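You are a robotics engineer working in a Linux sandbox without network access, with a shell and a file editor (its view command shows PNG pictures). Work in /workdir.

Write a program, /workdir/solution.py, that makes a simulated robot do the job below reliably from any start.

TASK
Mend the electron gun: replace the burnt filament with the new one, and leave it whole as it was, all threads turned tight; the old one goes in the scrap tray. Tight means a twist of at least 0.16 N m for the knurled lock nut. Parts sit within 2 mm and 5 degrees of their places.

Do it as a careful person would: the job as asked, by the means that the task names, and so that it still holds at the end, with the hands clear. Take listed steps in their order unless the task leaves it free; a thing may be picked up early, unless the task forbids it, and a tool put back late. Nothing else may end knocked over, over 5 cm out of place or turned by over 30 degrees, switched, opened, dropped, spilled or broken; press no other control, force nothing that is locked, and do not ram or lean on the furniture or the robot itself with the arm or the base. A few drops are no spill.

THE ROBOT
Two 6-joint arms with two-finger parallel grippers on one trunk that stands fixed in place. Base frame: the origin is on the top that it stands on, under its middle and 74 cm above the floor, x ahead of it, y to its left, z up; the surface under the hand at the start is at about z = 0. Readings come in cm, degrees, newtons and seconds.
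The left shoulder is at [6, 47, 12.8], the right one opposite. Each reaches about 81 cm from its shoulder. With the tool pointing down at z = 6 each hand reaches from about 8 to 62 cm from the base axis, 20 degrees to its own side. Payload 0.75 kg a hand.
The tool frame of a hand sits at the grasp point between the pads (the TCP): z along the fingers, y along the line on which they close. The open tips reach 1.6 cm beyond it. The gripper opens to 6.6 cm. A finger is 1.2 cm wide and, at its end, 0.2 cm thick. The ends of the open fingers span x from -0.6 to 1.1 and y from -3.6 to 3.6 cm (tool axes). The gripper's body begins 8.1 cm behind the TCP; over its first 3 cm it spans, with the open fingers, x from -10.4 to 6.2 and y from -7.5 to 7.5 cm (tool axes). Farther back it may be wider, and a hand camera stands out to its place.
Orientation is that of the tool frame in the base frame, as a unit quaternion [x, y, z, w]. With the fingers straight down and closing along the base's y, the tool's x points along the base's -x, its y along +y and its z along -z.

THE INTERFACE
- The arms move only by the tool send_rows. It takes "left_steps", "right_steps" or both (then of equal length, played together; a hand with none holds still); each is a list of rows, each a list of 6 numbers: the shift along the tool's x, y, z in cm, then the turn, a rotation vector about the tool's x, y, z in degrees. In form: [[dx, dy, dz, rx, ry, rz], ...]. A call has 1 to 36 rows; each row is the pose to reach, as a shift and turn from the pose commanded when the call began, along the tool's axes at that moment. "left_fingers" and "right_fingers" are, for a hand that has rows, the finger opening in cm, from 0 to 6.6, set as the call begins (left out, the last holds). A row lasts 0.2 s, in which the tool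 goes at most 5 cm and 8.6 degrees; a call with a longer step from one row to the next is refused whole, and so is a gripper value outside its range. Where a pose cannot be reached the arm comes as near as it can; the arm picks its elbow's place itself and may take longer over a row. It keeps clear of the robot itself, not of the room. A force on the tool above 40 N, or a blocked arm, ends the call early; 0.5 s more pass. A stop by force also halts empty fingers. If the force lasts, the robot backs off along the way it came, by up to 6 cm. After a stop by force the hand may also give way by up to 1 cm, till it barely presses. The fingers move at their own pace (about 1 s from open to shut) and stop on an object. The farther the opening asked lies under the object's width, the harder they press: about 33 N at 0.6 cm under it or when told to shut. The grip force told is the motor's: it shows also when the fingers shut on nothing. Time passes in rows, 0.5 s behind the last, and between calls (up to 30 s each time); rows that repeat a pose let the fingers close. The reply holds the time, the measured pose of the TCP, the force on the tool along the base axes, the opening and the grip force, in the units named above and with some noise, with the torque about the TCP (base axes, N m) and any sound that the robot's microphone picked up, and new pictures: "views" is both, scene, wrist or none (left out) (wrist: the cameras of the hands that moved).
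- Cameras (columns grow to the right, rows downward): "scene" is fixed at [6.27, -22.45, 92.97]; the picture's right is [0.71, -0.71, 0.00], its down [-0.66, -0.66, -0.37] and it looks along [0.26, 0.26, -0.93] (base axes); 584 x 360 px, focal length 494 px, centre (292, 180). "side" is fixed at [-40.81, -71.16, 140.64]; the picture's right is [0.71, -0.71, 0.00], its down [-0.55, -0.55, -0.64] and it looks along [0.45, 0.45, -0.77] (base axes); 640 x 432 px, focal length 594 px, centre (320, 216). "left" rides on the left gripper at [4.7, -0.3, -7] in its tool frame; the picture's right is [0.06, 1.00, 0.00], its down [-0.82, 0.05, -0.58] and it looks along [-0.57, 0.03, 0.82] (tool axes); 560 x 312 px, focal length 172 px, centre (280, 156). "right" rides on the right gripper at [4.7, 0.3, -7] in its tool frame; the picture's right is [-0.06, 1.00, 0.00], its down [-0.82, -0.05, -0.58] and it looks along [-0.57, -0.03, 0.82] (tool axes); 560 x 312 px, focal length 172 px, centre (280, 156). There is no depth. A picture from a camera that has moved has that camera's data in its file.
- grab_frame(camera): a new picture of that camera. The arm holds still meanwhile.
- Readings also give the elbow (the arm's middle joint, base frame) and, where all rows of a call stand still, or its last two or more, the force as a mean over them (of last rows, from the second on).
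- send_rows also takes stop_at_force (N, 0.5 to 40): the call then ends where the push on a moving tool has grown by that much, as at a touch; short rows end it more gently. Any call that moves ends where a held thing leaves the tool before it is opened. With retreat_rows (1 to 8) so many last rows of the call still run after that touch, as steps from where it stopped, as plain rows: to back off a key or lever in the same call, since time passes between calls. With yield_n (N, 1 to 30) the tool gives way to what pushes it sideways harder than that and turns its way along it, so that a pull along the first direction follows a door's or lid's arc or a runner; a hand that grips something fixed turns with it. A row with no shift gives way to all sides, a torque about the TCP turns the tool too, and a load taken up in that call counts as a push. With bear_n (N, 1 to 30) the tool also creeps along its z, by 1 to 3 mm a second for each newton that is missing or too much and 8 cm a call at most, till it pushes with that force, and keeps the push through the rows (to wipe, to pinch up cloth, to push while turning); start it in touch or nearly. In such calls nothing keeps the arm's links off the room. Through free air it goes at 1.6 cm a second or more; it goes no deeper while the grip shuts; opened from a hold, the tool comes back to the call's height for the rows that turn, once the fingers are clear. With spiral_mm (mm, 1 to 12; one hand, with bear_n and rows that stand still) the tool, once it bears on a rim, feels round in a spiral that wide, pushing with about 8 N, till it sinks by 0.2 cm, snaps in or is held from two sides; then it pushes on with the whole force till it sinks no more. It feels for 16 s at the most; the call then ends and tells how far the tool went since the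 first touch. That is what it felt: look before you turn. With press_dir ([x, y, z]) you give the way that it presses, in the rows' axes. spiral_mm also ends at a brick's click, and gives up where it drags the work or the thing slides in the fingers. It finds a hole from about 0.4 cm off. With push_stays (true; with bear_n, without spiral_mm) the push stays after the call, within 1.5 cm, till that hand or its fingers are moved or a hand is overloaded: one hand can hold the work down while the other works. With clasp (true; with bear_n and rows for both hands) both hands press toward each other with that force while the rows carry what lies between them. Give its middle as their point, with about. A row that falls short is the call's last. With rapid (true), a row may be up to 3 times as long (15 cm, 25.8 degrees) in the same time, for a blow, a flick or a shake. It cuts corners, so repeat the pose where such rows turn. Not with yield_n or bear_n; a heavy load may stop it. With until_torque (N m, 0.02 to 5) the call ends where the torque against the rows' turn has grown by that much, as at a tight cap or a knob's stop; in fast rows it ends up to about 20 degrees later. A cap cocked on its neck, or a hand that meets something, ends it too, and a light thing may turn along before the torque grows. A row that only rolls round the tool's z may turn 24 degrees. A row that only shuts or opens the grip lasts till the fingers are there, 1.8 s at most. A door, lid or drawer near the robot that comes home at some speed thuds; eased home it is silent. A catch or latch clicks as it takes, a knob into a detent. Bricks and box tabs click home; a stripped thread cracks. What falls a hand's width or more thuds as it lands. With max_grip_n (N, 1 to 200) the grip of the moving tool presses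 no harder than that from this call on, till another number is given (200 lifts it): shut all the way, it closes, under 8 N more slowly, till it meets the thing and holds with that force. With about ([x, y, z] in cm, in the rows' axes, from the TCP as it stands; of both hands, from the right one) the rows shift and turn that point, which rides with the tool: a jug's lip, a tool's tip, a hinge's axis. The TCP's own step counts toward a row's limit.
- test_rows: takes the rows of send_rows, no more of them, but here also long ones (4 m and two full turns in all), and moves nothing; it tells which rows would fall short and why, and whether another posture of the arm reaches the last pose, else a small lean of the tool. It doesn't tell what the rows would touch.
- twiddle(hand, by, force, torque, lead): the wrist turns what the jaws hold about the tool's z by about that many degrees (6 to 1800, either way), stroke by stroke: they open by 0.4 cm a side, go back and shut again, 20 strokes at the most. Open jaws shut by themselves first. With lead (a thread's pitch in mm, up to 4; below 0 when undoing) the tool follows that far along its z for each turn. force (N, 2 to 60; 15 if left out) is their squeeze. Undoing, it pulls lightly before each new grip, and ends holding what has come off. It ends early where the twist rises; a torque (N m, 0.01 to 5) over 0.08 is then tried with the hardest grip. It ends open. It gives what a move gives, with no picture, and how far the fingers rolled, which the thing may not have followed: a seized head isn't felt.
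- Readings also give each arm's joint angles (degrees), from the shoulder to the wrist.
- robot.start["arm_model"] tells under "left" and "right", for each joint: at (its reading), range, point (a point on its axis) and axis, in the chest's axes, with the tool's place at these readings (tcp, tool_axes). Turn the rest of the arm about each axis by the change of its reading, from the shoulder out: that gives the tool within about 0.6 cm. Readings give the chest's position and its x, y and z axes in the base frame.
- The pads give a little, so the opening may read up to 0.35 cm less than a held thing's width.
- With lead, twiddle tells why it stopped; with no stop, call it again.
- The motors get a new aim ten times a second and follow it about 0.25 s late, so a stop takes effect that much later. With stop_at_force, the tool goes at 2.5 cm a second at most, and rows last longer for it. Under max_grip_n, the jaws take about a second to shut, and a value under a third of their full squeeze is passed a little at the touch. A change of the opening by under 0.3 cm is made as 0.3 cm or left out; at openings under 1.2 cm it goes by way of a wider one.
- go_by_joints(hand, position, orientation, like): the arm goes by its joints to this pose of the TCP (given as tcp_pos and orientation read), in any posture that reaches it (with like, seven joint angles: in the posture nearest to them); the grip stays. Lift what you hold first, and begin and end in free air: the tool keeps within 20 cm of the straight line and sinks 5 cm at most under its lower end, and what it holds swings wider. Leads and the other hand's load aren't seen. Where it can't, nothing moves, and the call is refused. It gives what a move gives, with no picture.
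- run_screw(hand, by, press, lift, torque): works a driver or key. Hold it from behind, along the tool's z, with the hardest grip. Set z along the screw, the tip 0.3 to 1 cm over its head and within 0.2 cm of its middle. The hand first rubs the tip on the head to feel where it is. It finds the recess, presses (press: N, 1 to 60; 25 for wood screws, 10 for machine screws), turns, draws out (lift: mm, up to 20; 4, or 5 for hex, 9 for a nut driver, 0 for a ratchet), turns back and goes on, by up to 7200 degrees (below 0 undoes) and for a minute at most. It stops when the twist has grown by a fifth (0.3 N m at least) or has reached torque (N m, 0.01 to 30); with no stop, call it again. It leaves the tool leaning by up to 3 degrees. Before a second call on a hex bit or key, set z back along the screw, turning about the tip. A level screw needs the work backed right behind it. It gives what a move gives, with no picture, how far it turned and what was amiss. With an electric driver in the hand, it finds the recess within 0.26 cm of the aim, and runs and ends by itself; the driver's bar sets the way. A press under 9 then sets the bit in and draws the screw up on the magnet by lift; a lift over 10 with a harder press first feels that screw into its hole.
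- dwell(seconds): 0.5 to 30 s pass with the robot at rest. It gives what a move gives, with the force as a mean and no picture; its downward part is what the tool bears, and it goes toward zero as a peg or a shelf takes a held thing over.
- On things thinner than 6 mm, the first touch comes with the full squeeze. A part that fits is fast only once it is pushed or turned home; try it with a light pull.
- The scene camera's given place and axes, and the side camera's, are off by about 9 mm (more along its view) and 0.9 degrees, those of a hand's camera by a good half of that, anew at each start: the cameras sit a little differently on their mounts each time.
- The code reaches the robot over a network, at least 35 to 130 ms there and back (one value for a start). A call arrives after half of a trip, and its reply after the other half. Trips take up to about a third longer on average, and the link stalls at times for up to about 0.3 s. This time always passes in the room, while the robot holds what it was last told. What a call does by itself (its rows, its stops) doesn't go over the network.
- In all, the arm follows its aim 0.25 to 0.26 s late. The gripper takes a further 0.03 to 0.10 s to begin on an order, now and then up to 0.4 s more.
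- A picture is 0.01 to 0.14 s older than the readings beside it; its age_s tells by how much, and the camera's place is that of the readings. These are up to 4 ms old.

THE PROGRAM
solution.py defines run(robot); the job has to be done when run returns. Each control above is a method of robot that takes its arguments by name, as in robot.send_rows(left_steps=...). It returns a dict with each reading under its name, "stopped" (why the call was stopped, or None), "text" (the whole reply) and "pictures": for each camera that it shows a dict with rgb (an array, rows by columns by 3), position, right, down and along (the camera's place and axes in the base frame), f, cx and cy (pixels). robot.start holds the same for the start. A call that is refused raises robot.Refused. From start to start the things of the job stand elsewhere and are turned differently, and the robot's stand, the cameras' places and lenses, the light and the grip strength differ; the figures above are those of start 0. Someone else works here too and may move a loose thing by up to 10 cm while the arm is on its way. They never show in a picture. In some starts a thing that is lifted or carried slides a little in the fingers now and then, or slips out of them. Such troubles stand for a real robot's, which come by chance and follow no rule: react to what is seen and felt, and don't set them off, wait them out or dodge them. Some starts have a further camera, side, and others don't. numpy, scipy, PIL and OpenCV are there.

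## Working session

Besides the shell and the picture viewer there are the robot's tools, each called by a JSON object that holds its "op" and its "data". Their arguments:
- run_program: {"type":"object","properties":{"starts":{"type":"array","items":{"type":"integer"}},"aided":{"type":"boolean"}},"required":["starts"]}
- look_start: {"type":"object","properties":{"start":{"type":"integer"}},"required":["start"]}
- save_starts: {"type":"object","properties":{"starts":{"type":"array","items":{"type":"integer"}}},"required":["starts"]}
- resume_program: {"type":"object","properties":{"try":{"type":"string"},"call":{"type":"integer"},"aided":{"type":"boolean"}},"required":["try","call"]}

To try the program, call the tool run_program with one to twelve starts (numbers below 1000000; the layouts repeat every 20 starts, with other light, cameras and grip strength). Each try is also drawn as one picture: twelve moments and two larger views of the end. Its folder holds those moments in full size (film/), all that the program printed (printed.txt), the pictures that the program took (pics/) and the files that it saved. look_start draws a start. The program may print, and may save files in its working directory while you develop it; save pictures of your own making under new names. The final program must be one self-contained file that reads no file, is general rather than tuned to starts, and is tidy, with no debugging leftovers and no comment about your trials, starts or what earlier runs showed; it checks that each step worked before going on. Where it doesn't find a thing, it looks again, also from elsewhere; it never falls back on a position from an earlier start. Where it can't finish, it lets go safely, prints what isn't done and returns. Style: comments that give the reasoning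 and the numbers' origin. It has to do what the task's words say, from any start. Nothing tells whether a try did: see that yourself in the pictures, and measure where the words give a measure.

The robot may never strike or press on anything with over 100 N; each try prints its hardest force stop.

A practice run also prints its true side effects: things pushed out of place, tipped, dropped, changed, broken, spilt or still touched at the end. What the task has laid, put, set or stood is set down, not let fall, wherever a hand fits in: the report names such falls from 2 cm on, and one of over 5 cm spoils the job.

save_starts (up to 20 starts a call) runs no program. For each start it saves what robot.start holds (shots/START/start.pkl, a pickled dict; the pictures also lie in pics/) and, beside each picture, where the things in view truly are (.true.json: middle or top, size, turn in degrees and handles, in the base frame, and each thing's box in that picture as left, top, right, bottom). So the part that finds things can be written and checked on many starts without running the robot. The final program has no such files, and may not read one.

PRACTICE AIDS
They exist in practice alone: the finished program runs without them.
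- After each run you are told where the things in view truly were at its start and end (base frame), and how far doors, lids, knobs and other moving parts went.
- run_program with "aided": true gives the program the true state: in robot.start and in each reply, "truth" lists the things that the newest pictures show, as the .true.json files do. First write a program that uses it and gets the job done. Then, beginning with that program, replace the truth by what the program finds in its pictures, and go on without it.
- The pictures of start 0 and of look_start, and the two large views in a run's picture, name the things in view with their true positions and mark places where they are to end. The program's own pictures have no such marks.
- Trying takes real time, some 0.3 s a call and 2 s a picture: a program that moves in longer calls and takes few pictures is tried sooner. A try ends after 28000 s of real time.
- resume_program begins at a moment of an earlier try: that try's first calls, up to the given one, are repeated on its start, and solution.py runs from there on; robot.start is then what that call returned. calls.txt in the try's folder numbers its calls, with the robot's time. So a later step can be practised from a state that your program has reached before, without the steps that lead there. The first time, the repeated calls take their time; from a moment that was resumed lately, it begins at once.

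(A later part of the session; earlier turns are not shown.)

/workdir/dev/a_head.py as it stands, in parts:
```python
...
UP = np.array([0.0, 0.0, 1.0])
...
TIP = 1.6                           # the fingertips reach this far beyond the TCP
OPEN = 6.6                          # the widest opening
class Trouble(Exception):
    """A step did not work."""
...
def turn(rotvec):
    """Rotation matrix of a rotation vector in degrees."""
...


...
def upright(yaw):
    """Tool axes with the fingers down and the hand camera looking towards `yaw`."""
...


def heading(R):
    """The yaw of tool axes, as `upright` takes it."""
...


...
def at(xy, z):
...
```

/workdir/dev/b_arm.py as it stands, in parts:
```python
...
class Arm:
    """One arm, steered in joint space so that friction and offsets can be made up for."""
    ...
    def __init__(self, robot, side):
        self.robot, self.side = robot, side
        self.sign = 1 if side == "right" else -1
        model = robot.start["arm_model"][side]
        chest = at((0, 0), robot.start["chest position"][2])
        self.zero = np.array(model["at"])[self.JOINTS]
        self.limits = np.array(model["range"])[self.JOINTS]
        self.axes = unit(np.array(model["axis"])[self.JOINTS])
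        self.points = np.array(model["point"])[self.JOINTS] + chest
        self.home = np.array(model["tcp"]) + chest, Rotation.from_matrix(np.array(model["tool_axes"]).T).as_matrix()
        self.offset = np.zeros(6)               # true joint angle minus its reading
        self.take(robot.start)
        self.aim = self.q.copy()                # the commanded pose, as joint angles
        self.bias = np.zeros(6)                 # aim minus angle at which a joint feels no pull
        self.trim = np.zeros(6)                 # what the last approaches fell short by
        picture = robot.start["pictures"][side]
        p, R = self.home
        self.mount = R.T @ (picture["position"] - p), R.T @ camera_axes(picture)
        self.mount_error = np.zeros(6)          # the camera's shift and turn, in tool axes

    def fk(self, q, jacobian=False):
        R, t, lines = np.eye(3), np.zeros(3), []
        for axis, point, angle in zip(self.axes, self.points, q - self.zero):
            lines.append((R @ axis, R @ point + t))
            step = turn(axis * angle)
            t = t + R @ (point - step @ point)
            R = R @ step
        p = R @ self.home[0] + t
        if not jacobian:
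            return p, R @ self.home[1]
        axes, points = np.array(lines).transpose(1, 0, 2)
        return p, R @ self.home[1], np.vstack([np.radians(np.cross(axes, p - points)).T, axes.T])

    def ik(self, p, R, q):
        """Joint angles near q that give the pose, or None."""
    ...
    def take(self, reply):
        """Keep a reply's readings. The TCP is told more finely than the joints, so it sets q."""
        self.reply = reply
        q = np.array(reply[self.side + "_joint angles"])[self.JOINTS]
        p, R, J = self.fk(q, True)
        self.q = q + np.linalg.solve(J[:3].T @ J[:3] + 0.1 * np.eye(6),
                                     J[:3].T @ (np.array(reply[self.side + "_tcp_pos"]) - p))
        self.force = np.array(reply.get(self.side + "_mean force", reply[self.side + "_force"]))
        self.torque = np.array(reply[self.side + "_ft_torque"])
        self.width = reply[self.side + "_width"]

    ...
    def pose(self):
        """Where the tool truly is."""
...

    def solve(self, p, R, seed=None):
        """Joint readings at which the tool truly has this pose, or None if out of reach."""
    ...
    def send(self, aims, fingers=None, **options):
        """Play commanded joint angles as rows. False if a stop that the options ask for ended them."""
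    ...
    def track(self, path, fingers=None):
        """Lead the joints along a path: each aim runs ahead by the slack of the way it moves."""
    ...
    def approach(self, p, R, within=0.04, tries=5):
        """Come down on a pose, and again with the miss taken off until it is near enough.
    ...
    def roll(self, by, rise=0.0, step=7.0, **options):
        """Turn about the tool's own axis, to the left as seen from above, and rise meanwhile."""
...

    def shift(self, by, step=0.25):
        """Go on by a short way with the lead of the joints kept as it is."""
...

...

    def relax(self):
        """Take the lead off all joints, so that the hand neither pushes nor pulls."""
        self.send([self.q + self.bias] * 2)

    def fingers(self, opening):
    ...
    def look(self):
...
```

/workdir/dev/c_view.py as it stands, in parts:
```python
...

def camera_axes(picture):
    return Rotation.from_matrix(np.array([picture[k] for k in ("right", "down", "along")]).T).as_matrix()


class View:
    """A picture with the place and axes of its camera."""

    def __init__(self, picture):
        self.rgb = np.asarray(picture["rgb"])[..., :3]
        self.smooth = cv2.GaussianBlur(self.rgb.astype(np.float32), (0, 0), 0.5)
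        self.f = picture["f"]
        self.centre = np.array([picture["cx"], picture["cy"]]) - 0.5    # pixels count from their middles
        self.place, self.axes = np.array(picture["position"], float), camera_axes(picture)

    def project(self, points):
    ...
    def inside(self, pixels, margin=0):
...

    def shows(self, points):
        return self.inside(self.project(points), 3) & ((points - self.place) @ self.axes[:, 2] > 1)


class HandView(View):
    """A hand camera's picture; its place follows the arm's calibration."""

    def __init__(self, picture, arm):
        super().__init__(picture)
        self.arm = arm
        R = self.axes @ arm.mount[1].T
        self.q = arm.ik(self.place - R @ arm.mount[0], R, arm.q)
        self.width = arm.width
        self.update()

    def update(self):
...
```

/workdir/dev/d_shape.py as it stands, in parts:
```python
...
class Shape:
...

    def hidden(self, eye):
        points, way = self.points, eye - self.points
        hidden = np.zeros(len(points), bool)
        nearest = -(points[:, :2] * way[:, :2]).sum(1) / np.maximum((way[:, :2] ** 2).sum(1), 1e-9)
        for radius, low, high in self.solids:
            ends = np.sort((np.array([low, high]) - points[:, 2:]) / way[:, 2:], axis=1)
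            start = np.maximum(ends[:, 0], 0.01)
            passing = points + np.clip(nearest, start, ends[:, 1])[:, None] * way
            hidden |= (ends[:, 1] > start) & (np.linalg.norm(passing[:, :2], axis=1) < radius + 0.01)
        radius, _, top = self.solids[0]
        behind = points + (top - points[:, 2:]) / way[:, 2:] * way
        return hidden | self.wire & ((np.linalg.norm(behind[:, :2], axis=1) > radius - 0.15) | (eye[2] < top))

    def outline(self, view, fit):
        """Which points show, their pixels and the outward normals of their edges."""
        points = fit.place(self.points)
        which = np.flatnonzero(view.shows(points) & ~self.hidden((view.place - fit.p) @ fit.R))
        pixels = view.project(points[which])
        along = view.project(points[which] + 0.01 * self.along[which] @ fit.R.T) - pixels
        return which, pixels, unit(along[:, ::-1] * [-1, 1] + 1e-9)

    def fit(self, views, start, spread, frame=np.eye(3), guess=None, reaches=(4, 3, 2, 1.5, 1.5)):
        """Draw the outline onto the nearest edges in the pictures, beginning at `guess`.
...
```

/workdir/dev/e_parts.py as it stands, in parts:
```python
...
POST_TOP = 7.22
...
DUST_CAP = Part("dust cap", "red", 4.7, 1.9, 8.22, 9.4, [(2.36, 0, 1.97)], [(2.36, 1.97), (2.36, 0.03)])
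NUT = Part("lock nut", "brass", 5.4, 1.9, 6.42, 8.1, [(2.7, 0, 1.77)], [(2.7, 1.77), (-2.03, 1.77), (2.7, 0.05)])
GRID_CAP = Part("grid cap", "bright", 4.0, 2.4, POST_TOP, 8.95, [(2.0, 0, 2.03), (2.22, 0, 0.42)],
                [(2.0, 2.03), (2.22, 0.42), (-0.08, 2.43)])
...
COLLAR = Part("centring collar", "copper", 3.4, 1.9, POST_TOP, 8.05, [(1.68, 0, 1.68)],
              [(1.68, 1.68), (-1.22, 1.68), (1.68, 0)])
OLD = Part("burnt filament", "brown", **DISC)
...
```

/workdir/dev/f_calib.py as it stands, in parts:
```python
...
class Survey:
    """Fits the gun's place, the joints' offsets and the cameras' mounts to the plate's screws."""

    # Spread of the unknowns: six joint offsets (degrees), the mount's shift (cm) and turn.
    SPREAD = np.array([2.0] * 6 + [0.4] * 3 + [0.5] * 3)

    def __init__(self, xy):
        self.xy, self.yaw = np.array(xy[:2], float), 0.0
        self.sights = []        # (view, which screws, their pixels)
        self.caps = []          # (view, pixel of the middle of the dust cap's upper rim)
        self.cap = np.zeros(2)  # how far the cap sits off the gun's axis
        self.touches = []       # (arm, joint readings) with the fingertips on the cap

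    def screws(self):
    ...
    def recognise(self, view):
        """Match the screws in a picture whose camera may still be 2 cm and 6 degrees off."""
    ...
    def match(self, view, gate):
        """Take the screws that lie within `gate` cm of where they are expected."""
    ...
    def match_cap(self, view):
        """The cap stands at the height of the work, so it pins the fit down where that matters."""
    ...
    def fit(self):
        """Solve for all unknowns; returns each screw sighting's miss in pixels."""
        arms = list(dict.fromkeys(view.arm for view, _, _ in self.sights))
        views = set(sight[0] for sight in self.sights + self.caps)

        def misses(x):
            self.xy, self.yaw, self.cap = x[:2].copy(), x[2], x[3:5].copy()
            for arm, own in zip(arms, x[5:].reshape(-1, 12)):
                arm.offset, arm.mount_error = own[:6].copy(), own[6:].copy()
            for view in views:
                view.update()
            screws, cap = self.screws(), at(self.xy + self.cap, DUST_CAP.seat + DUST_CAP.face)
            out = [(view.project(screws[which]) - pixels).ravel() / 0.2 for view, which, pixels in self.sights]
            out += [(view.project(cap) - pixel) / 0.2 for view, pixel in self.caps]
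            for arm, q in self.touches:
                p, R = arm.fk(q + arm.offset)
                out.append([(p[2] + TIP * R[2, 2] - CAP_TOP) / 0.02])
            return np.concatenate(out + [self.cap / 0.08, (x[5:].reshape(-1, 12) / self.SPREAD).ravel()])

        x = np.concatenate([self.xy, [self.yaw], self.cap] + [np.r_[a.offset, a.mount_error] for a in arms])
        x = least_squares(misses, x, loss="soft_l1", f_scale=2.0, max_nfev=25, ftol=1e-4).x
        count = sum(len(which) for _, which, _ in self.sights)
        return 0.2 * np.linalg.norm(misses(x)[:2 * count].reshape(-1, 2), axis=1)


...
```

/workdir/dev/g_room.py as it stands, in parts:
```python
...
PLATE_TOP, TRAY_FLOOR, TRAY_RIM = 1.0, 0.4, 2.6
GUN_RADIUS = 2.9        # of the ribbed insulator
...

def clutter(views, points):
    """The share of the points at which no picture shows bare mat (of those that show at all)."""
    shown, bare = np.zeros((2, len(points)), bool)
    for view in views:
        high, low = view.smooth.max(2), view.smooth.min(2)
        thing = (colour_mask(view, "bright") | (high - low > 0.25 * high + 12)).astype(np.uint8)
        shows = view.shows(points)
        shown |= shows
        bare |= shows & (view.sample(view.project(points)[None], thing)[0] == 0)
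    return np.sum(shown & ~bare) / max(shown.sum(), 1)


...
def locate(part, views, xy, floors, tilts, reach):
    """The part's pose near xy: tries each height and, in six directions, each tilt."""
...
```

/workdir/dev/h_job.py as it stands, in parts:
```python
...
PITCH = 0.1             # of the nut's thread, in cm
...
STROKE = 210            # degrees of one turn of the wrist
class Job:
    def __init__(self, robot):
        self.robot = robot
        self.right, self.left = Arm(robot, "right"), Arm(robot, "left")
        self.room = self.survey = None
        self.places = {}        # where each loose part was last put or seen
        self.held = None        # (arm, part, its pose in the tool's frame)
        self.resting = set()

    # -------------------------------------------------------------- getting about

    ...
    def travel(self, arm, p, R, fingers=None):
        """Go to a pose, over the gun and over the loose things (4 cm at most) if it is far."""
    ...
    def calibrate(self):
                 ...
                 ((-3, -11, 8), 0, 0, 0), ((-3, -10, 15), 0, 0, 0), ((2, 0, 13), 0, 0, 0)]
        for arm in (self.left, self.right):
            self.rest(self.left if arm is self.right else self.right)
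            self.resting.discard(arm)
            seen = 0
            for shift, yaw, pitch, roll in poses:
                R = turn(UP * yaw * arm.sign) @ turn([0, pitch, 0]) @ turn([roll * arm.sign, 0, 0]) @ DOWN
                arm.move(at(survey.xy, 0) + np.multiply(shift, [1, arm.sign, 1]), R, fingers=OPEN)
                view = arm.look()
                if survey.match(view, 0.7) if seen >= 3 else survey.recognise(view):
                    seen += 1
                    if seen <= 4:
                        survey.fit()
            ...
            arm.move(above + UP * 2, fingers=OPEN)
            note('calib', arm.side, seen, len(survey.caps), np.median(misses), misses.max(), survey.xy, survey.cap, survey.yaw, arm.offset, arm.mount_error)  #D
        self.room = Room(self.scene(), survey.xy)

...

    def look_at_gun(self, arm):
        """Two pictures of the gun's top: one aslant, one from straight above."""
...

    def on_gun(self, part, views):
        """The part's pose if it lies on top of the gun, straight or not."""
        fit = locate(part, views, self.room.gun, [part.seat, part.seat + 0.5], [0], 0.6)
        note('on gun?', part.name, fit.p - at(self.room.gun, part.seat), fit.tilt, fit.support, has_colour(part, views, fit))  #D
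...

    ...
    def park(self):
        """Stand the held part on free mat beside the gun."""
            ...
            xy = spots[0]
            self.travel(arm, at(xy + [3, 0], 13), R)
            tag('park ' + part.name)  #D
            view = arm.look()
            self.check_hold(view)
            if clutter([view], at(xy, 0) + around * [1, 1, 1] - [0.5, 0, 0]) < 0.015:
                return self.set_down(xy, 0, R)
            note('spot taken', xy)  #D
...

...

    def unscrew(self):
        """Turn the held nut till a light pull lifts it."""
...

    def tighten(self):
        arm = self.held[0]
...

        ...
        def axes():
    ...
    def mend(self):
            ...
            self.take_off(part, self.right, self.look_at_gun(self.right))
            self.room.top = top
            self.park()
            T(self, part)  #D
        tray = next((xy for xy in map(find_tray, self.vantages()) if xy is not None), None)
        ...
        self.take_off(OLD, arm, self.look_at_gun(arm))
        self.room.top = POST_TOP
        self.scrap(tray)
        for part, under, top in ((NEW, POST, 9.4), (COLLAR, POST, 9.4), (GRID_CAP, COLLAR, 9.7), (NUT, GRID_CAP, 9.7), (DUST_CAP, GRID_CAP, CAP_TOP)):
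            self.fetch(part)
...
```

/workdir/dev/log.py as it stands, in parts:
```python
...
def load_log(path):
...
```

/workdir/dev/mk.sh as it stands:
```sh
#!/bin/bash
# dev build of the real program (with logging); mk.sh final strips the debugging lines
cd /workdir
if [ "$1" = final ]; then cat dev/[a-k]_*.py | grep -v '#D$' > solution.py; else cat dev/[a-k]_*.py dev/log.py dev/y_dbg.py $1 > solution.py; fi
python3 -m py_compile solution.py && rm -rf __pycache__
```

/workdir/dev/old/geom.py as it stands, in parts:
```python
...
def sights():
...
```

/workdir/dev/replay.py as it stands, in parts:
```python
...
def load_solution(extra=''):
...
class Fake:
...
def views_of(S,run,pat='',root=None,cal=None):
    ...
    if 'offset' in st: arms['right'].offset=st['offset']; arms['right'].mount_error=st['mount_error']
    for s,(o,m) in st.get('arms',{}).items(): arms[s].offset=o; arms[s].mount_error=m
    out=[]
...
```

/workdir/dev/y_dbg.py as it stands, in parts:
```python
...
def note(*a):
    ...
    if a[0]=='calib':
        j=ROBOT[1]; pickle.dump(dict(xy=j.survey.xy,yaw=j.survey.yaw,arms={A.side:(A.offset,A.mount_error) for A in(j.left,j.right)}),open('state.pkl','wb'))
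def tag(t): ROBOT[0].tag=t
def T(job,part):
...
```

```bash
cd /workdir; cat > /tmp/a2.py <<'E'
import sys; sys.path.insert(0,'/workdir/dev')
from replay import *
S=load_solution(); np=S.np
from scipy.optimize import least_squares
log=load_log('/workdir/runs/016_start0/log.pkl')
start=log[0][2]
for side in ('left','right'):
    arm=S.Arm(Fake(start),side); sv=S.Survey([23,-.5]); seen=0; views=[]
    for k,(n,kw,rep,t) in enumerate(log[:75]):
        if side+'_joint angles' in rep: arm.take(rep)
        if n=='grab_frame' and kw['camera']==side:
            v=S.HandView(rep['pictures'][side],arm)
            if sv.match(v,.7) if seen>=3 else sv.recognise(v):
                seen+=1
                if seen<=4: sv.fit()
        if k==(37 if side=='left' else 73): tq=arm.q.copy()
    e=sv.fit()
    for s in list(sv.sights): sv.match_cap(s[0])
    f0=sv.sights[0][0].f
    def run(name,extra,fixgun):
        n=len(extra)
        def res(x):
            sv.xy=x[:2] if not fixgun else np.array([23,-.5]); sv.yaw=x[2] if not fixgun else 0; sv.cap=x[3:5]
            off=x[5:11]; arm.mount_error=x[11:17]; ex=dict(zip(extra,x[17:]))
            for v,_,_ in sv.sights:
                o=off.copy()
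                p,R,J=arm.fk(v.q,True)
                # gravity torque of the hand
                com=R@np.array([ex.get('cx',1.)*0+1.0,0,-8]); tau=(J[:3]/np.radians(1)).T@[0,0,-1]+J[3:].T@np.cross(com,[0,0,-1])
                for j in range(6):
                    o[j]+=ex.get('g%d'%j,0)*tau[j]/(30 if j<3 else 3)+ex.get('s%d'%j,0)*(v.q[j]-sv.sights[0][0].q[j])/100+ex.get('b%d'%j,0)*np.tanh(tau[j]/.2)
                arm.offset=o; v.f=f0*(1+ex.get('f',0)/100); v.update()
                if 'tx' in ex:
                    Rb=S.turn([ex['tx'],ex['ty'],0]); v.place=Rb@v.place; v.axes=Rb@v.axes
                if 'wx' in ex:
                    pass
            sc=sv.screws(); sc[:,2]+=ex.get('z',0)*.2; cap=S.at(sv.xy+sv.cap,S.DUST_CAP.seat+S.DUST_CAP.face)
            out=[(v.project(sc[w])-px).ravel()/.2 for v,w,px in sv.sights]+[(v.project(cap)-px)/.2 for v,px in sv.caps]
            p,R=arm.fk(tq+off); out.append([(p[2]+S.TIP*R[2,2]-S.CAP_TOP)/.02])
            return np.concatenate(out+[sv.cap/.1,x[5:17]/sv.SPREAD,x[17:]/2])
        x=np.r_[23,-.5,0,0,0,np.zeros(12+n)]
        r=least_squares(res,x,loss='soft_l1',f_scale=2.0); x=r.x
        print(side,name,'cost %.1f'%r.cost,x[:3] if not fixgun else '',x[5:11],x[11:17],dict(zip(extra,x[17:].round(2).tolist())))
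    run('free',[],0); run('fix',[],1)
    for ex in (['f'],['z'],['tx','ty'],['g1','g2','g3','g4'],['b3','b4'],['s0','s1','s2','s3','s4','s5']): run('',ex,1)
E
python3 /tmp/a2.py
```

```text
left free cost 42.0 [21.77 -0.31 -0.05] [-0.    0.31 -0.02 -0.14  3.14 -1.29] [-0.47 -0.43  0.65  0.16  0.29  0.13] {}
left fix cost 271.0  [-0.99  0.4  -0.24 -0.58  2.35 -1.82] [-0.51 -0.46  0.73 -0.04  0.36  0.16] {}
left  cost 270.0  [-0.98  0.41 -0.25 -0.59  2.35 -1.81] [-0.54 -0.46  0.8  -0.04  0.31  0.16] {'f': -0.52}
left  cost 269.7  [-0.97  0.4  -0.22 -0.6   2.33 -1.81] [-0.54 -0.46  0.75 -0.02  0.43  0.16] {'z': -0.22}
left  cost 226.0  [-1.08  0.2   0.07 -0.44  2.12 -1.82] [-0.51 -0.44  0.77  0.04  0.34  0.16] {'tx': 1.63, 'ty': -0.1}
left  cost 265.5  [-1.    0.82 -0.92 -0.56  2.32 -1.83] [-0.51 -0.46  0.54 -0.03  0.32  0.16] {'g1': -0.11, 'g2': 0.64, 'g3': -0.12, 'g4': -0.12}
left  cost 269.7  [-1.    0.41 -0.24 -0.56  2.34 -1.83] [-0.51 -0.47  0.72 -0.06  0.35  0.16] {'b3': -0.01, 'b4': -0.0}
left  cost 220.7  [-0.98  1.54 -2.15 -0.59  3.77 -1.81] [-0.5  -0.43  0.66  0.08  0.34  0.16] {'s0': 0.22, 's1': 0.57, 's2': 0.87, 's3': 0.53, 's4': -0.69, 's5': 0.19}
right free cost 27.3 [22.99 -0.67 -0.3 ] [ 0.01  0.19 -0.15 -0.87  0.61  1.03] [ 0.01 -0.17  0.21  0.02  0.5   0.08] {}
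right fix cost 41.1  [ 0.11  0.23 -0.24 -0.95  0.4   0.92] [-0.02 -0.15  0.24  0.14  0.55  0.08] {}
right  cost 40.8  [ 0.11  0.23 -0.25 -0.95  0.4   0.92] [-0.   -0.15  0.2   0.13  0.57  0.08] {'f': 0.24}
right  cost 40.5  [ 0.12  0.22 -0.22 -0.96  0.37  0.93] [-0.03 -0.15  0.25  0.15  0.58  0.08] {'z': -0.14}
right  cost 39.0  [ 0.1   0.19 -0.17 -0.93  0.34  0.93] [-0.01 -0.15  0.26  0.12  0.54  0.08] {'tx': -0.26, 'ty': -0.06}
right  cost 39.0  [ 0.1   0.44 -0.56 -0.92  0.35  0.92] [-0.01 -0.15  0.2   0.13  0.51  0.08] {'g1': -0.12, 'g2': 0.36, 'g3': -0.03, 'g4': -0.07}
right  cost 40.9  [ 0.1   0.23 -0.23 -0.94  0.39  0.92] [-0.02 -0.15  0.23  0.14  0.54  0.07] {'b3': -0.01, 'b4': -0.0}
right  cost 34.2  [ 0.09  0.56 -0.76 -0.91  0.82  0.9 ] [-0.01 -0.17  0.19  0.05  0.51  0.08] {'s0': 0.13, 's1': 0.15, 's2': 0.38, 's3': 0.31, 's4': 0.18, 's5': -0.12}
```

```bash
cd /workdir; cat > /tmp/a3.py <<'E'
import sys; sys.path.insert(0,'/workdir/dev')
from replay import *
S=load_solution(); np=S.np
from scipy.optimize import least_squares
log=load_log('/workdir/runs/016_start0/log.pkl')
start=log[0][2]
m=start['arm_model']['left']
for k in m: print(k,np.array(m[k]).round(2).tolist())
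for side in ('left','right'):
    arm=S.Arm(Fake(start),side); sv=S.Survey([23,-.5]); seen=0; views=[]
    for k,(n,kw,rep,t) in enumerate(log[:75]):
        if side+'_joint angles' in rep: arm.take(rep)
        if n=='grab_frame' and kw['camera']==side:
            v=S.HandView(rep['pictures'][side],arm)
            if sv.match(v,.7) if seen>=3 else sv.recognise(v):
                seen+=1
                if seen<=4: sv.fit()
        if k==(37 if side=='left' else 73): tq=arm.q.copy()
    e=sv.fit()
    for s in list(sv.sights): sv.match_cap(s[0])
    A0,P0=arm.axes.copy(),arm.points.copy(); H0=arm.home
    def run(name,extra,fixgun):
        n=len(extra)
        def res(x):
            sv.xy=x[:2] if not fixgun else np.array([23,-.5]); sv.yaw=x[2] if not fixgun else 0; sv.cap=x[3:5]
            off=x[5:11]; arm.mount_error=x[11:17]; ex=dict(zip(extra,x[17:]))
            A,P,(hp,hR)=A0.copy(),P0.copy(),H0
            for j in range(6):
                R=S.turn([ex.get('r%s%d'%(c,j),0) for c in 'xyz']); t=np.array([ex.get('t%s%d'%(c,j),0) for c in 'xyz'])*.3; c=P[j].copy()
                A[j:]=A[j:]@R.T; P[j:]=(P[j:]-c)@R.T+c+t; hp=R@(hp-c)+c+t; hR=R@hR
            arm.axes,arm.points,arm.home=A,P,(hp,hR); arm.offset=off
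            for v,_,_ in sv.sights: v.update()
            sc=sv.screws(); cap=S.at(sv.xy+sv.cap,S.DUST_CAP.seat+S.DUST_CAP.face)
            out=[(v.project(sc[w])-px).ravel()/.2 for v,w,px in sv.sights]+[(v.project(cap)-px)/.2 for v,px in sv.caps]
            p,R=arm.fk(tq+off); out.append([(p[2]+S.TIP*R[2,2]-S.CAP_TOP)/.02])
            return np.concatenate(out+[sv.cap/.1,x[5:17]/sv.SPREAD,x[17:]/2])
        x=np.r_[23,-.5,0,0,0,np.zeros(12+n)]
        r=least_squares(res,x,loss='soft_l1',f_scale=2.0); x=r.x
        print(side,name,'cost %.1f'%r.cost,x[:3] if not fixgun else '',x[5:11],x[11:17],x[17:])
    for j in range(6):
        run('rot%d'%j,['r%s%d'%(c,j) for c in 'xyz'],1)
        run('tr%d'%j,['t%s%d'%(c,j) for c in 'xyz'],1)
E
python3 /tmp/a3.py
```

```text
at [50.68, 11.26, 0.01, 66.83, 0.0, 103.23, 50.4]
range [[-175.0, 175.0], [-104.0, 70.0], [0.0, 0.0], [2.0, 178.0], [-175.0, 175.0], [-105.0, 126.0], [-175.0, 175.0]]
point [[6.0, 47.0, -4.8], [6.0, 47.0, 0.0], [6.0, 47.0, 0.0], [13.41, 37.95, 28.26], [25.81, 22.81, 32.39], [32.01, 15.24, 34.45], [31.86, 15.43, 23.98]]
axis [[0.0, 0.0, -1.0], [0.77, 0.63, 0.0], [0.0, 0.0, 0.0], [0.77, 0.63, 0.0], [-0.62, 0.76, -0.21], [0.77, 0.63, -0.0], [0.01, -0.02, 1.0]]Traceback (most recent call last):
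  File "/tmp/a3.py", line 8, in <module>
    for k in m: print(k,np.array(m[k]).round(2).tolist())
                        ~~~~~~~~~~~~~~~~~~~~^^^
numpy._core._exceptions._UFuncOutputCastingError: Cannot cast ufunc 'multiply' output from dtype('float64') to dtype('bool') with casting rule 'same_kind'
```

```bash
cd /workdir; sed -i "s/^for k in m: .*/print({k:m[k] for k in m if k not in ('at','range','point','axis')})/" /tmp/a3.py; python3 /tmp/a3.py
```

```text
{'slides': [False, False, False, False, False, False, False], 'tcp': [31.73, 15.6, 14.48], 'tool_axes': [[-0.9999, 0.0039, 0.0139], [0.0042, 0.9998, 0.0177], [-0.0139, 0.0178, -0.9997]]}
left rot0 cost 219.5  [-0.47 -0.45 -0.21 -0.32  2.44 -1.77] [-0.53 -0.44  0.75  0.05  0.44  0.16] [ 1.31 -1.3   0.47]
left tr0 cost 43.5  [-0.07  0.4  -0.01 -0.14  3.1  -1.29] [-0.47 -0.43  0.65  0.16  0.29  0.13] [ 3.92 -0.69  0.29]
left rot1 cost 207.2  [-0.51  0.27 -0.38  0.02  2.43 -1.9 ] [-0.52 -0.46  0.69 -0.02  0.38  0.16] [ 1.16 -0.96  0.51]
left tr1 cost 142.9  [-0.67  0.81  0.03  0.07  3.02 -1.73] [-0.44 -0.44  0.76  0.11  0.15  0.15] [ 3.03 -0.28  1.98]
left rot2 cost 178.8  [-1.28  0.46 -0.19 -0.26  2.46 -1.96] [-0.5  -0.47  0.73 -0.06  0.37  0.17] [ 0.05 -0.36 -0.3 ]
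left tr2 cost 158.6  [-0.65  0.61 -0.31 -0.03  3.14 -1.71] [-0.46 -0.45  0.76  0.06  0.23  0.15] [2.34 0.34 1.17]
left rot3 cost 223.0  [-0.76  0.45 -0.27 -0.39  2.49 -2.06] [-0.52 -0.46  0.72 -0.02  0.43  0.17] [ 0.08 -0.32  0.48]
left tr3 cost 151.9  [-0.57  0.45 -1.1   0.06  3.8  -1.69] [-0.45 -0.45  0.73  0.06  0.21  0.15] [ 2.73  0.49 -0.84]
left rot4 cost 223.1  [-0.98  0.45 -0.32 -0.28  1.21 -2.3 ] [-0.5  -0.46  0.72 -0.07  0.34  0.18] [1.03 0.62 0.49]
left tr4 cost 168.0  [-0.79  0.54 -0.56  0.16  3.27 -1.84] [-0.43 -0.46  0.66  0.02  0.13  0.16] [2.29 0.3  0.17]
left rot5 cost 193.1  [-1.02  0.24 -0.    0.77  0.4  -1.05] [-0.51 -0.41  0.72  0.21  0.41  0.11] [ 3.15  0.21 -1.08]
left tr5 cost 160.4  [-0.78  0.25  0.01  0.14  3.3  -1.83] [-0.41 -0.44  0.66  0.1   0.06  0.16] [ 2.94 -0.47 -0.03]
right rot0 cost 38.5  [ 0.07  0.03 -0.23 -0.92  0.42  0.93] [-0.02 -0.16  0.24  0.11  0.56  0.08] [-0.28 -0.2   0.07]
right tr0 cost 27.3  [ 0.31  0.13 -0.16 -0.87  0.64  1.03] [ 0.01 -0.17  0.21  0.02  0.5   0.08] [ 0.83  0.24 -0.21]
right rot1 cost 38.3  [ 0.05  0.12 -0.25 -0.84  0.4   0.9 ] [-0.01 -0.15  0.23  0.15  0.54  0.07] [-0.25 -0.13  0.05]
right tr1 cost 33.3  [ 0.16  0.18 -0.16 -0.82  0.69  0.93] [ 0.02 -0.18  0.24  0.02  0.45  0.08] [0.69 0.3  0.04]
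right rot2 cost 34.0  [ 0.04  0.22 -0.12 -0.87  0.4   0.88] [-0.   -0.15  0.24  0.15  0.52  0.07] [ 0.06 -0.12  0.09]
right tr2 cost 34.9  [ 0.15  0.26 -0.21 -0.87  0.62  0.93] [ 0.   -0.17  0.25  0.05  0.49  0.08] [0.48 0.23 0.25]
right rot3 cost 32.7  [ 0.19  0.23 -0.24 -0.51  0.37  0.84] [-0.02 -0.15  0.23  0.15  0.56  0.07] [-0.3  -0.36 -0.23]
right tr3 cost 33.5  [ 0.17  0.24 -0.45 -0.81  0.84  0.93] [ 0.01 -0.17  0.24  0.06  0.47  0.08] [ 0.63  0.12 -0.17]
right rot4 cost 35.6  [ 0.11  0.22 -0.23 -0.47  0.19  0.77] [-0.01 -0.15  0.24  0.16  0.52  0.07] [-0.41 -0.23 -0.23]
right tr4 cost 33.8  [ 0.12  0.26 -0.36 -0.78  0.74  0.9 ] [ 0.02 -0.16  0.22  0.08  0.44  0.08] [ 0.53  0.15 -0.01]
right rot5 cost 32.5  [ 0.1   0.17 -0.15 -0.58 -0.4   0.45] [-0.02 -0.19  0.23 -0.03  0.55  0.05] [-1.18  0.24 -0.43]
right tr5 cost 33.6  [ 0.12  0.11 -0.1  -0.78  0.73  0.9 ] [ 0.03 -0.18  0.2   0.01  0.4   0.08] [ 0.74  0.46 -0.16]
```

```bash
cd /workdir; python3 - <<'E'
s=open('/tmp/a3.py').read()
s=s[:s.index("    for j in range(6):\n        run('rot")]
s+='''    run('z',['tz0'],0)
    for j in range(6):
        run('rot%d'%j,['tz0']+['r%s%d'%(c,j) for c in 'xyz'],0)
        if j: run('tr%d'%j,['tz0']+['t%s%d'%(c,j) for c in 'xyz'],0)
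    e=sv.fit(); print(e.round(1))
'''
open('/tmp/a4.py','w').write(s)
E
python3 /tmp/a4.py | cut -c1-170
```

```text
{'slides': [False, False, False, False, False, False, False], 'tcp': [31.73, 15.6, 14.48], 'tool_axes': [[-0.9999, 0.0039, 0.0139], [0.0042, 0.9998, 0.0177], [-0.0139, 0.
left z cost 41.8 [21.77 -0.31 -0.06] [-0.    0.39 -0.01 -0.14  3.1  -1.29] [-0.47 -0.43  0.65  0.16  0.29  0.13] [0.29]
left rot0 cost 33.9 [21.81 -0.31 -0.1 ] [-0.    0.41 -0.04 -0.09  3.15 -1.32] [-0.47 -0.42  0.65  0.2   0.31  0.13] [-0.17  0.03 -0.59 -0.  ]
left rot1 cost 37.7 [21.79 -0.34 -0.12] [-0.    0.19 -0.05 -0.06  3.1  -1.34] [-0.47 -0.43  0.64  0.16  0.29  0.13] [ 0.13  0.34 -0.11  0.  ]
left tr1 cost 40.0 [21.73 -0.39 -0.04] [ 0.    0.39  0.02 -0.18  3.14 -1.26] [-0.47 -0.43  0.67  0.19  0.31  0.13] [ 0.18 -0.02 -0.46  0.18]
left rot2 cost 35.3 [22.22 -0.18  0.67] [-0.    0.43 -0.   -0.18  3.03 -1.18] [-0.48 -0.43  0.66  0.17  0.34  0.12] [ 0.39  0.   -0.    0.65]
left tr2 cost 40.2 [21.72 -0.37 -0.04] [-0.    0.35  0.02 -0.19  3.15 -1.27] [-0.47 -0.43  0.66  0.18  0.31  0.13] [ 0.21 -0.07 -0.38  0.12]
left rot3 cost 39.4 [21.8  -0.32 -0.05] [-0.    0.47  0.19 -0.09  3.4  -1.3 ] [-0.47 -0.43  0.65  0.15  0.31  0.13] [ 0.53 -0.38 -0.42  0.05]
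left tr3 cost 35.6 [21.77 -0.43 -0.02] [-0.    0.58 -0.54 -0.19  3.55 -1.26] [-0.47 -0.43  0.68  0.18  0.32  0.13] [ 0.86  0.17 -0.55 -0.75]
left rot4 cost 39.6 [21.78 -0.31 -0.1 ] [-0.    0.4  -0.01 -0.06  1.57 -1.39] [-0.46 -0.43  0.65  0.15  0.28  0.14] [0.31 1.22 0.9  0.09]
left tr4 cost 36.8 [21.73 -0.31 -0.05] [-0.    0.4   0.12 -0.17  3.07 -1.27] [-0.47 -0.42  0.68  0.21  0.3   0.13] [ 0.45 -0.08 -0.19  0.25]
left rot5 cost 40.4 [21.78 -0.35 -0.1 ] [-0.    0.37  0.03 -0.04  2.65 -0.68] [-0.46 -0.43  0.66  0.19  0.28  0.09] [ 0.33  0.47  0.22 -0.69]
left tr5 cost 38.1 [21.73 -0.27 -0.03] [-0.    0.42 -0.05 -0.2   3.15 -1.25] [-0.48 -0.43  0.69  0.19  0.34  0.13] [ 0.14 -0.23 -0.03  0.27]
[0.1 0.3 0.1 0.1 0.1 0.2 0.3 0.3 0.2 0.2 0.2 0.2 0.1 0.3 0.4 0.2 0.2 0.  0.  0.3 0.1 0.2 0.3 0.1 0.1 0.3 0.3 0.5 0.3 0.3 0.7 0.3 0.3 0.3 0.2 0.1 0.1 0.3 0.2 0.3]
right z cost 27.2 [22.99 -0.66 -0.31] [ 0.    0.12 -0.16 -0.87  0.64  1.03] [ 0.01 -0.17  0.21  0.01  0.5   0.08] [-0.22]
right rot0 cost 26.6 [23.02 -0.67 -0.31] [-0.01  0.06 -0.17 -0.86  0.66  1.02] [ 0.   -0.18  0.21  0.    0.51  0.08] [-0.29 -0.09 -0.13 -0.01]
right rot1 cost 27.1 [23.   -0.66 -0.3 ] [ 0.    0.06 -0.17 -0.86  0.64  1.02] [ 0.01 -0.17  0.21  0.02  0.5   0.08] [-0.24 -0.07  0.    0.  ]
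right tr1 cost 26.8 [22.99 -0.62 -0.31] [ 0.    0.14 -0.14 -0.9   0.67  1.03] [ 0.01 -0.18  0.22 -0.01  0.5   0.09] [-0.05  0.06  0.23 -0.05]
right rot2 cost 24.4 [22.8  -0.6   0.15] [ 0.01  0.08 -0.1  -0.81  0.69  0.88] [ 0.02 -0.17  0.21  0.04  0.47  0.08] [-0.4   0.07 -0.07  0.3 ]
right tr2 cost 27.1 [22.99 -0.65 -0.31] [ 0.    0.08 -0.11 -0.89  0.64  1.03] [ 0.   -0.17  0.21  0.01  0.51  0.09] [-0.2   0.01  0.14 -0.02]
right rot3 cost 24.0 [23.05 -0.68 -0.27] [-0.    0.07 -0.33 -0.47  0.41  0.91] [ 0.   -0.18  0.21  0.02  0.51  0.08] [-0.44 -0.59 -0.1  -0.2 ]
right tr3 cost 26.4 [22.99 -0.62 -0.3 ] [ 0.01  0.22 -0.23 -0.89  0.72  1.04] [ 0.   -0.18  0.22 -0.01  0.5   0.09] [ 0.06  0.08  0.22 -0.01]
right rot4 cost 26.1 [23.   -0.66 -0.26] [ 0.    0.13 -0.16 -0.44  0.31  0.93] [ 0.01 -0.17  0.21  0.03  0.49  0.08] [-0.21 -0.5  -0.14 -0.16]
right tr4 cost 26.2 [23.   -0.61 -0.31] [ 0.01  0.23 -0.24 -0.9   0.71  1.05] [ 0.   -0.18  0.22 -0.01  0.51  0.09] [0.05 0.07 0.26 0.  ]
right rot5 cost 25.6 [23.01 -0.64 -0.27] [-0.    0.11 -0.15 -0.69  0.33  0.5 ] [-0.   -0.19  0.21 -0.03  0.52  0.06] [-0.22 -0.48 -0.01 -0.5 ]
right tr5 cost 26.5 [23.   -0.61 -0.32] [ 0.    0.11 -0.11 -0.91  0.69  1.04] [ 0.01 -0.18  0.21 -0.04  0.5   0.09] [-0.07  0.11  0.35 -0.11]
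[0.1 0.1 0.1 0.1 0.1 0.1 0.1 0.1 0.3 0.1 1.2 0.1 0.1 0.2 0.1 0.2 0.2 0.2 0.1 0.2 0.2 0.1 0.3 0.3 0.3 0.1 0.  0.1 0.1 0.2 0.4 0.2 0.  0.1]
```

```bash
cd /workdir/dev
python3 - <<'E'
import re
def sub(f,a,b,n=1):
    s=open(f).read(); assert s.count(a)>=1,(f,a); open(f,'w').write(s.replace(a,b) if n==0 else s.replace(a,b,n))
sub('b_arm.py',"""        self.take(robot.start)
        self.aim""","""        self.base = np.zeros(3)                 # how far the shoulder is from where it is told
        self.take(robot.start)
        self.aim""")
sub('b_arm.py',"R, t, lines = np.eye(3), np.zeros(3), []","R, t, lines = np.eye(3), self.base, []")
sub('b_arm.py','np.array(reply[self.side + "_tcp_pos"]) - p))','self.base + reply[self.side + "_tcp_pos"] - p))')
sub('c_view.py',"arm.ik(self.place - R @ arm.mount[0], R, arm.q)","arm.ik(self.place + arm.base - R @ arm.mount[0], R, arm.q)")
sub('f_calib.py',"""    # Spread of the unknowns: six joint offsets (degrees), the mount's shift (cm) and turn.
    SPREAD = np.array([2.0] * 6 + [0.4] * 3 + [0.5] * 3)""","""    # Spread of an arm's unknowns: six joint offsets (degrees), the mount's shift (cm) and turn,
    # and the shoulder's shift.
    SPREAD = np.array([2.0] * 6 + [0.4] * 3 + [0.5] * 3 + [0.6] * 3)""")
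sub('f_calib.py',"""reshape(-1, 12)):
                arm.offset, arm.mount_error = own[:6].copy(), own[6:].copy()""","""reshape(-1, 15)):
                arm.offset, arm.mount_error, arm.base = np.split(own.copy(), [6, 12])""")
sub('f_calib.py',"x[5:].reshape(-1, 12) /","x[5:].reshape(-1, 15) /")
sub('f_calib.py',"np.r_[a.offset, a.mount_error] for","np.r_[a.offset, a.mount_error, a.base] for")
sub('y_dbg.py',"(A.offset,A.mount_error)","(A.offset,A.mount_error,A.base)")
sub('replay.py',"for s,(o,m) in st.get('arms',{}).items(): arms[s].offset=o; arms[s].mount_error=m","for s,(o,m,*b) in st.get('arms',{}).items(): arms[s].offset=o; arms[s].mount_error=m; arms[s].base=b[0] if b else arms[s].base")
sub('h_job.py',"arm.offset, arm.mount_error)  #D","arm.offset, arm.mount_error, arm.base)  #D")

# what a hand holds hides things, too
sub('b_arm.py',"        picture = robot.start","        self.load = 0.0                         # the radius of what the fingers hold\n        picture = robot.start")
sub('c_view.py',"        self.width = arm.width\n","        self.width = arm.width\n")
sub('c_view.py','''    def shows(self, points):
        """Also leaves out what lies behind the fingers, judged where a ray passes their tips."""
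        eye, local = (self.place - self.tcp) @ self.tool, (points - self.tcp) @ self.tool
        share = np.minimum(1, (TIP + 0.2 - eye[2]) / np.maximum(local[..., 2:] - eye[2], 1e-3))
        x, y, _ = np.moveaxis(eye + share * (local - eye), -1, 0)
        y = np.abs(y) - self.width / 2
        return super().shows(points) & ((y < -0.08) | (x > 0.9 + 0.15 * y))
''','''    def crossing(self, points, z):
        """The tool's x and y at which the rays to the points pass its z, or end before that."""
        eye, local = (self.place - self.tcp) @ self.tool, (points - self.tcp) @ self.tool
        share = np.minimum(1, (z - eye[2]) / np.maximum(local[..., 2:] - eye[2], 1e-3))
        return np.moveaxis(eye + share * (local - eye), -1, 0)[:2]

    def shows(self, points):
        """Also leaves out what lies behind the fingers, judged where a ray passes their tips."""
        x, y = self.crossing(points, TIP + 0.2)
        y = np.abs(y) - self.width / 2
        return super().shows(points) & ((y < -0.08) | (x > 0.9 + 0.15 * y))

    def clear_of_load(self, points):
        """Which points are not behind a part that fills the fingers."""
        return np.min([np.hypot(*self.crossing(points, z)) for z in (-0.3, 1.2, 2.7)], 0) > self.width / 2 + 0.7
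''')
sub('b_arm.py',"        self.load = 0.0                         # the radius of what the fingers hold\n","")
sub('g_room.py','''def clutter(views, points):
    """The share of the points at which no picture shows bare mat (of those that show at all)."""''','''def clutter(views, points):
    """The share of the points at which no picture shows bare mat (of those that show at all)."""''')

# pull test that leaves the joints' bias alone
sub('b_arm.py','''    def relax(self):''','''    def tug(self, by=0.25):
        """Pull upward, with 5 N if the held thing is fast. True if it comes along."""
        (p, R), start = self.pose, self.q
        way = self.solve(p + UP * by, R) - start
        lead = self.bias + np.sign(way) * self.SLACK * (np.abs(way) > 0.05)
        self.send([start + lead + way * share for share in (0, 0.5, 1, 1)])
        return self.pose[0][2] - p[2] > by / 2

    def relax(self):''')
s=open('h_job.py').read()
a=s.index('    def unscrew(self):'); b=s.index('    def tighten(self):')
s=s[:a]+'''    def regrip(self, by):
        """Let go of the nut, turn the hand back and take it again at the same height."""
        arm = self.held[0]
        arm.relax()
        arm.fingers(OPEN)
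        arm.roll(by, step=20)
        arm.fingers(0)

    def unscrew(self):
        """Turn the held nut till a light pull lifts it."""
        arm = self.held[0]
        centre = arm.pose[0]
        for stroke in range(16):
            rise = PITCH * STROKE / 360
            arm.relax()
            arm.roll(STROKE, rise=rise, step=7 if stroke == 0 else 12)
            p = arm.pose[0]  #D
            free = arm.tug()
            note('unscrew', stroke, p - at(self.room.gun, 0), arm.pose[0][2] - p[2], arm.force, arm.torque[2])  #D
            if free:
                return
            arm.relax()
            arm.fingers(OPEN)
            arm.roll(-STROKE, step=20)
            arm.approach(centre + UP * rise * (stroke + 1), upright(heading(arm.pose[1])), within=0.1, tries=2)
            arm.fingers(0)
        raise Trouble("the lock nut does not come off")

'''+s[b:]
a=s.index('    def regrip(self, by):'); b=s.index('    def unscrew(self):')
s=s[:a]+s[b:]
s=s.replace('''            self.travel(arm, at(xy + [3, 0], 13), R)
''','''            self.travel(arm, at(xy + [3, 7 * arm.sign], 14), R)
''').replace('''            if clutter([view], at(xy, 0) + around * [1, 1, 1] - [0.5, 0, 0]) < 0.015:
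''','''            points = at(xy - [0.5, 0], 0) + around
            note('park', xy, view.clear_of_load(points).mean(), view.shows(points).mean(), clutter([view], points[view.clear_of_load(points)]))  #D
            if clutter([view], points[view.clear_of_load(points)]) < 0.015:
''')
s=s.replace('''        fit = locate(part, views, self.room.gun,''','''        fit = locate(part.seated, views, self.room.gun,''')
open('h_job.py','w').write(s)
E
grep -n "plain\|part.face\|def locate" g_room.py h_job.py | cut -c1-150
```

```text
g_room.py:48:        z, found = part.foot + part.face, []
g_room.py:85:def locate(part, views, xy, floors, tilts, reach):
g_room.py:91:            start = Fit(at(xy, z + part.face) - R @ UP * part.face, R)
g_room.py:92:            start = part.plain.slide(views[-1], start, reach)
g_room.py:93:            fits.append(part.plain.fit(views, start, [0.5, 0.5, 0.5, 12, 12, 0, 0.3]))
g_room.py:98:    ring = fit.place(circle(24) * 0.85 * part.radius + UP * part.face)
h_job.py:157:            fit = part.plain.fit(views, Fit(at(fit.p, floor + part.foot)), [0.5, 0.5, 0.03, 0, 0, 0, 0.3])
h_job.py:195:        bite = part.face + TIP - part.grip      # how far the fingertips pass the part's face
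h_job.py:198:            return fit.place(UP * part.face / 2) + UP * (part.grip - part.face / 2)
h_job.py:200:        self.travel(arm, grip_point() + UP * (bite + part.height - part.face + 0.8), R, opening)
h_job.py:204:        fit = part.plain.fit([view], fit, [0.5, 0.5, 0.02, 0.5, 0.5, 0, 0.3], guess=part.plain.slide(view, fit, 0.7))
h_job.py:223:        start = Fit(fit.p - view.tool[:, 1] * ((fit.place(UP * part.face / 2) - view.tcp) @ view.tool[:, 1]), fit.R, fit.swell)
h_job.py:260:        middle, opening = fit.place(UP * part.face / 2), part.width + 1.4
h_job.py:268:        self.grasp(arm, part, fit, self.best_yaw(arm, middle + UP * (part.grip - part.face / 2), opening, cost))
```

```bash
cd /workdir/dev; python3 - <<'E'
def sub(f,a,b,n=1):
    s=open(f).read(); assert s.count(a)>=1,(f,a); open(f,'w').write(s.replace(a,b) if n==0 else s.replace(a,b,n))
sub('h_job.py',"locate(part.seated,","locate(part,")
sub('c_view.py','''class View:
''','''def behind(solids, points, eye):
    """Which points the cylinders (radius, from, to) about the z axis hide from the eye."""
    way, hidden = eye - points, np.zeros(len(points), bool)
    nearest = -(points[:, :2] * way[:, :2]).sum(1) / np.maximum((way[:, :2] ** 2).sum(1), 1e-9)
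    for radius, low, high in solids:
        ends = np.sort((np.array([low, high]) - points[:, 2:]) / way[:, 2:], axis=1)
        start = np.maximum(ends[:, 0], 0.01)
        passing = points + np.clip(nearest, start, ends[:, 1])[:, None] * way
        hidden |= (ends[:, 1] > start) & (np.linalg.norm(passing[:, :2], axis=1) < radius + 0.01)
    return hidden


class View:
''')
sub('c_view.py','''camera_axes(picture)

    def project''','''camera_axes(picture)
        self.gun, self.solids = np.zeros(3), []         # what stands in the way, once it is known

    def project''')
sub('c_view.py','''        return self.inside(self.project(points), 3) & ((points - self.place) @ self.axes[:, 2] > 1)''',
'''        return (self.inside(self.project(points), 3) & ((points - self.place) @ self.axes[:, 2] > 1)
                & ~behind(self.solids, points - self.gun, self.place - self.gun))''')
s=open('d_shape.py').read()
a=s.index('    def hidden(self, eye):'); b=s.index('    def outline(')
s=s[:a]+'''    def hidden(self, eye):
        points, way = self.points, eye - self.points
        radius, _, top = self.solids[0]
        ground = points + (top - points[:, 2:]) / way[:, 2:] * way
        faint = (np.linalg.norm(ground[:, :2], axis=1) > radius - 0.15) | (eye[2] < top)
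        return behind(self.solids, points, eye) | self.wire & faint

'''+s[b:]
open('d_shape.py','w').write(s)
s=open('h_job.py').read()
a=s.index('    def look_at_gun')
head,tail=s[:a],s[a:].replace('arm.look()','self.look(arm)')
s=head+'''    def look(self, arm):
        view = arm.look()
        view.gun, view.solids = at(self.room.gun, 0), [(GUN_RADIUS, PLATE_TOP, NUT.seat - 0.2)]
        if GRID_CAP in self.mounted:
            view.solids.append((GRID_CAP.radius - 0.1, GRID_CAP.seat, GRID_CAP.seat + GRID_CAP.face - 0.05))
        return view

'''+tail
s=s.replace("        self.resting = set()\n","        self.resting = set()\n        self.mounted = [OLD, COLLAR, GRID_CAP, NUT, DUST_CAP]\n")
s=s.replace("            self.room.top = top\n            self.park()","            self.room.top = top\n            self.mounted.remove(part)\n            self.park()")
s=s.replace("        self.room.top = POST_TOP\n","        self.room.top = POST_TOP\n        self.mounted.remove(OLD)\n")
s=s.replace("            self.room.top = top\n            self.release","            self.room.top = top\n            self.mounted.append(part)\n            self.release")
open('h_job.py','w').write(s)
E
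cd ..; dev/mk.sh
```

```text
(no output)
```

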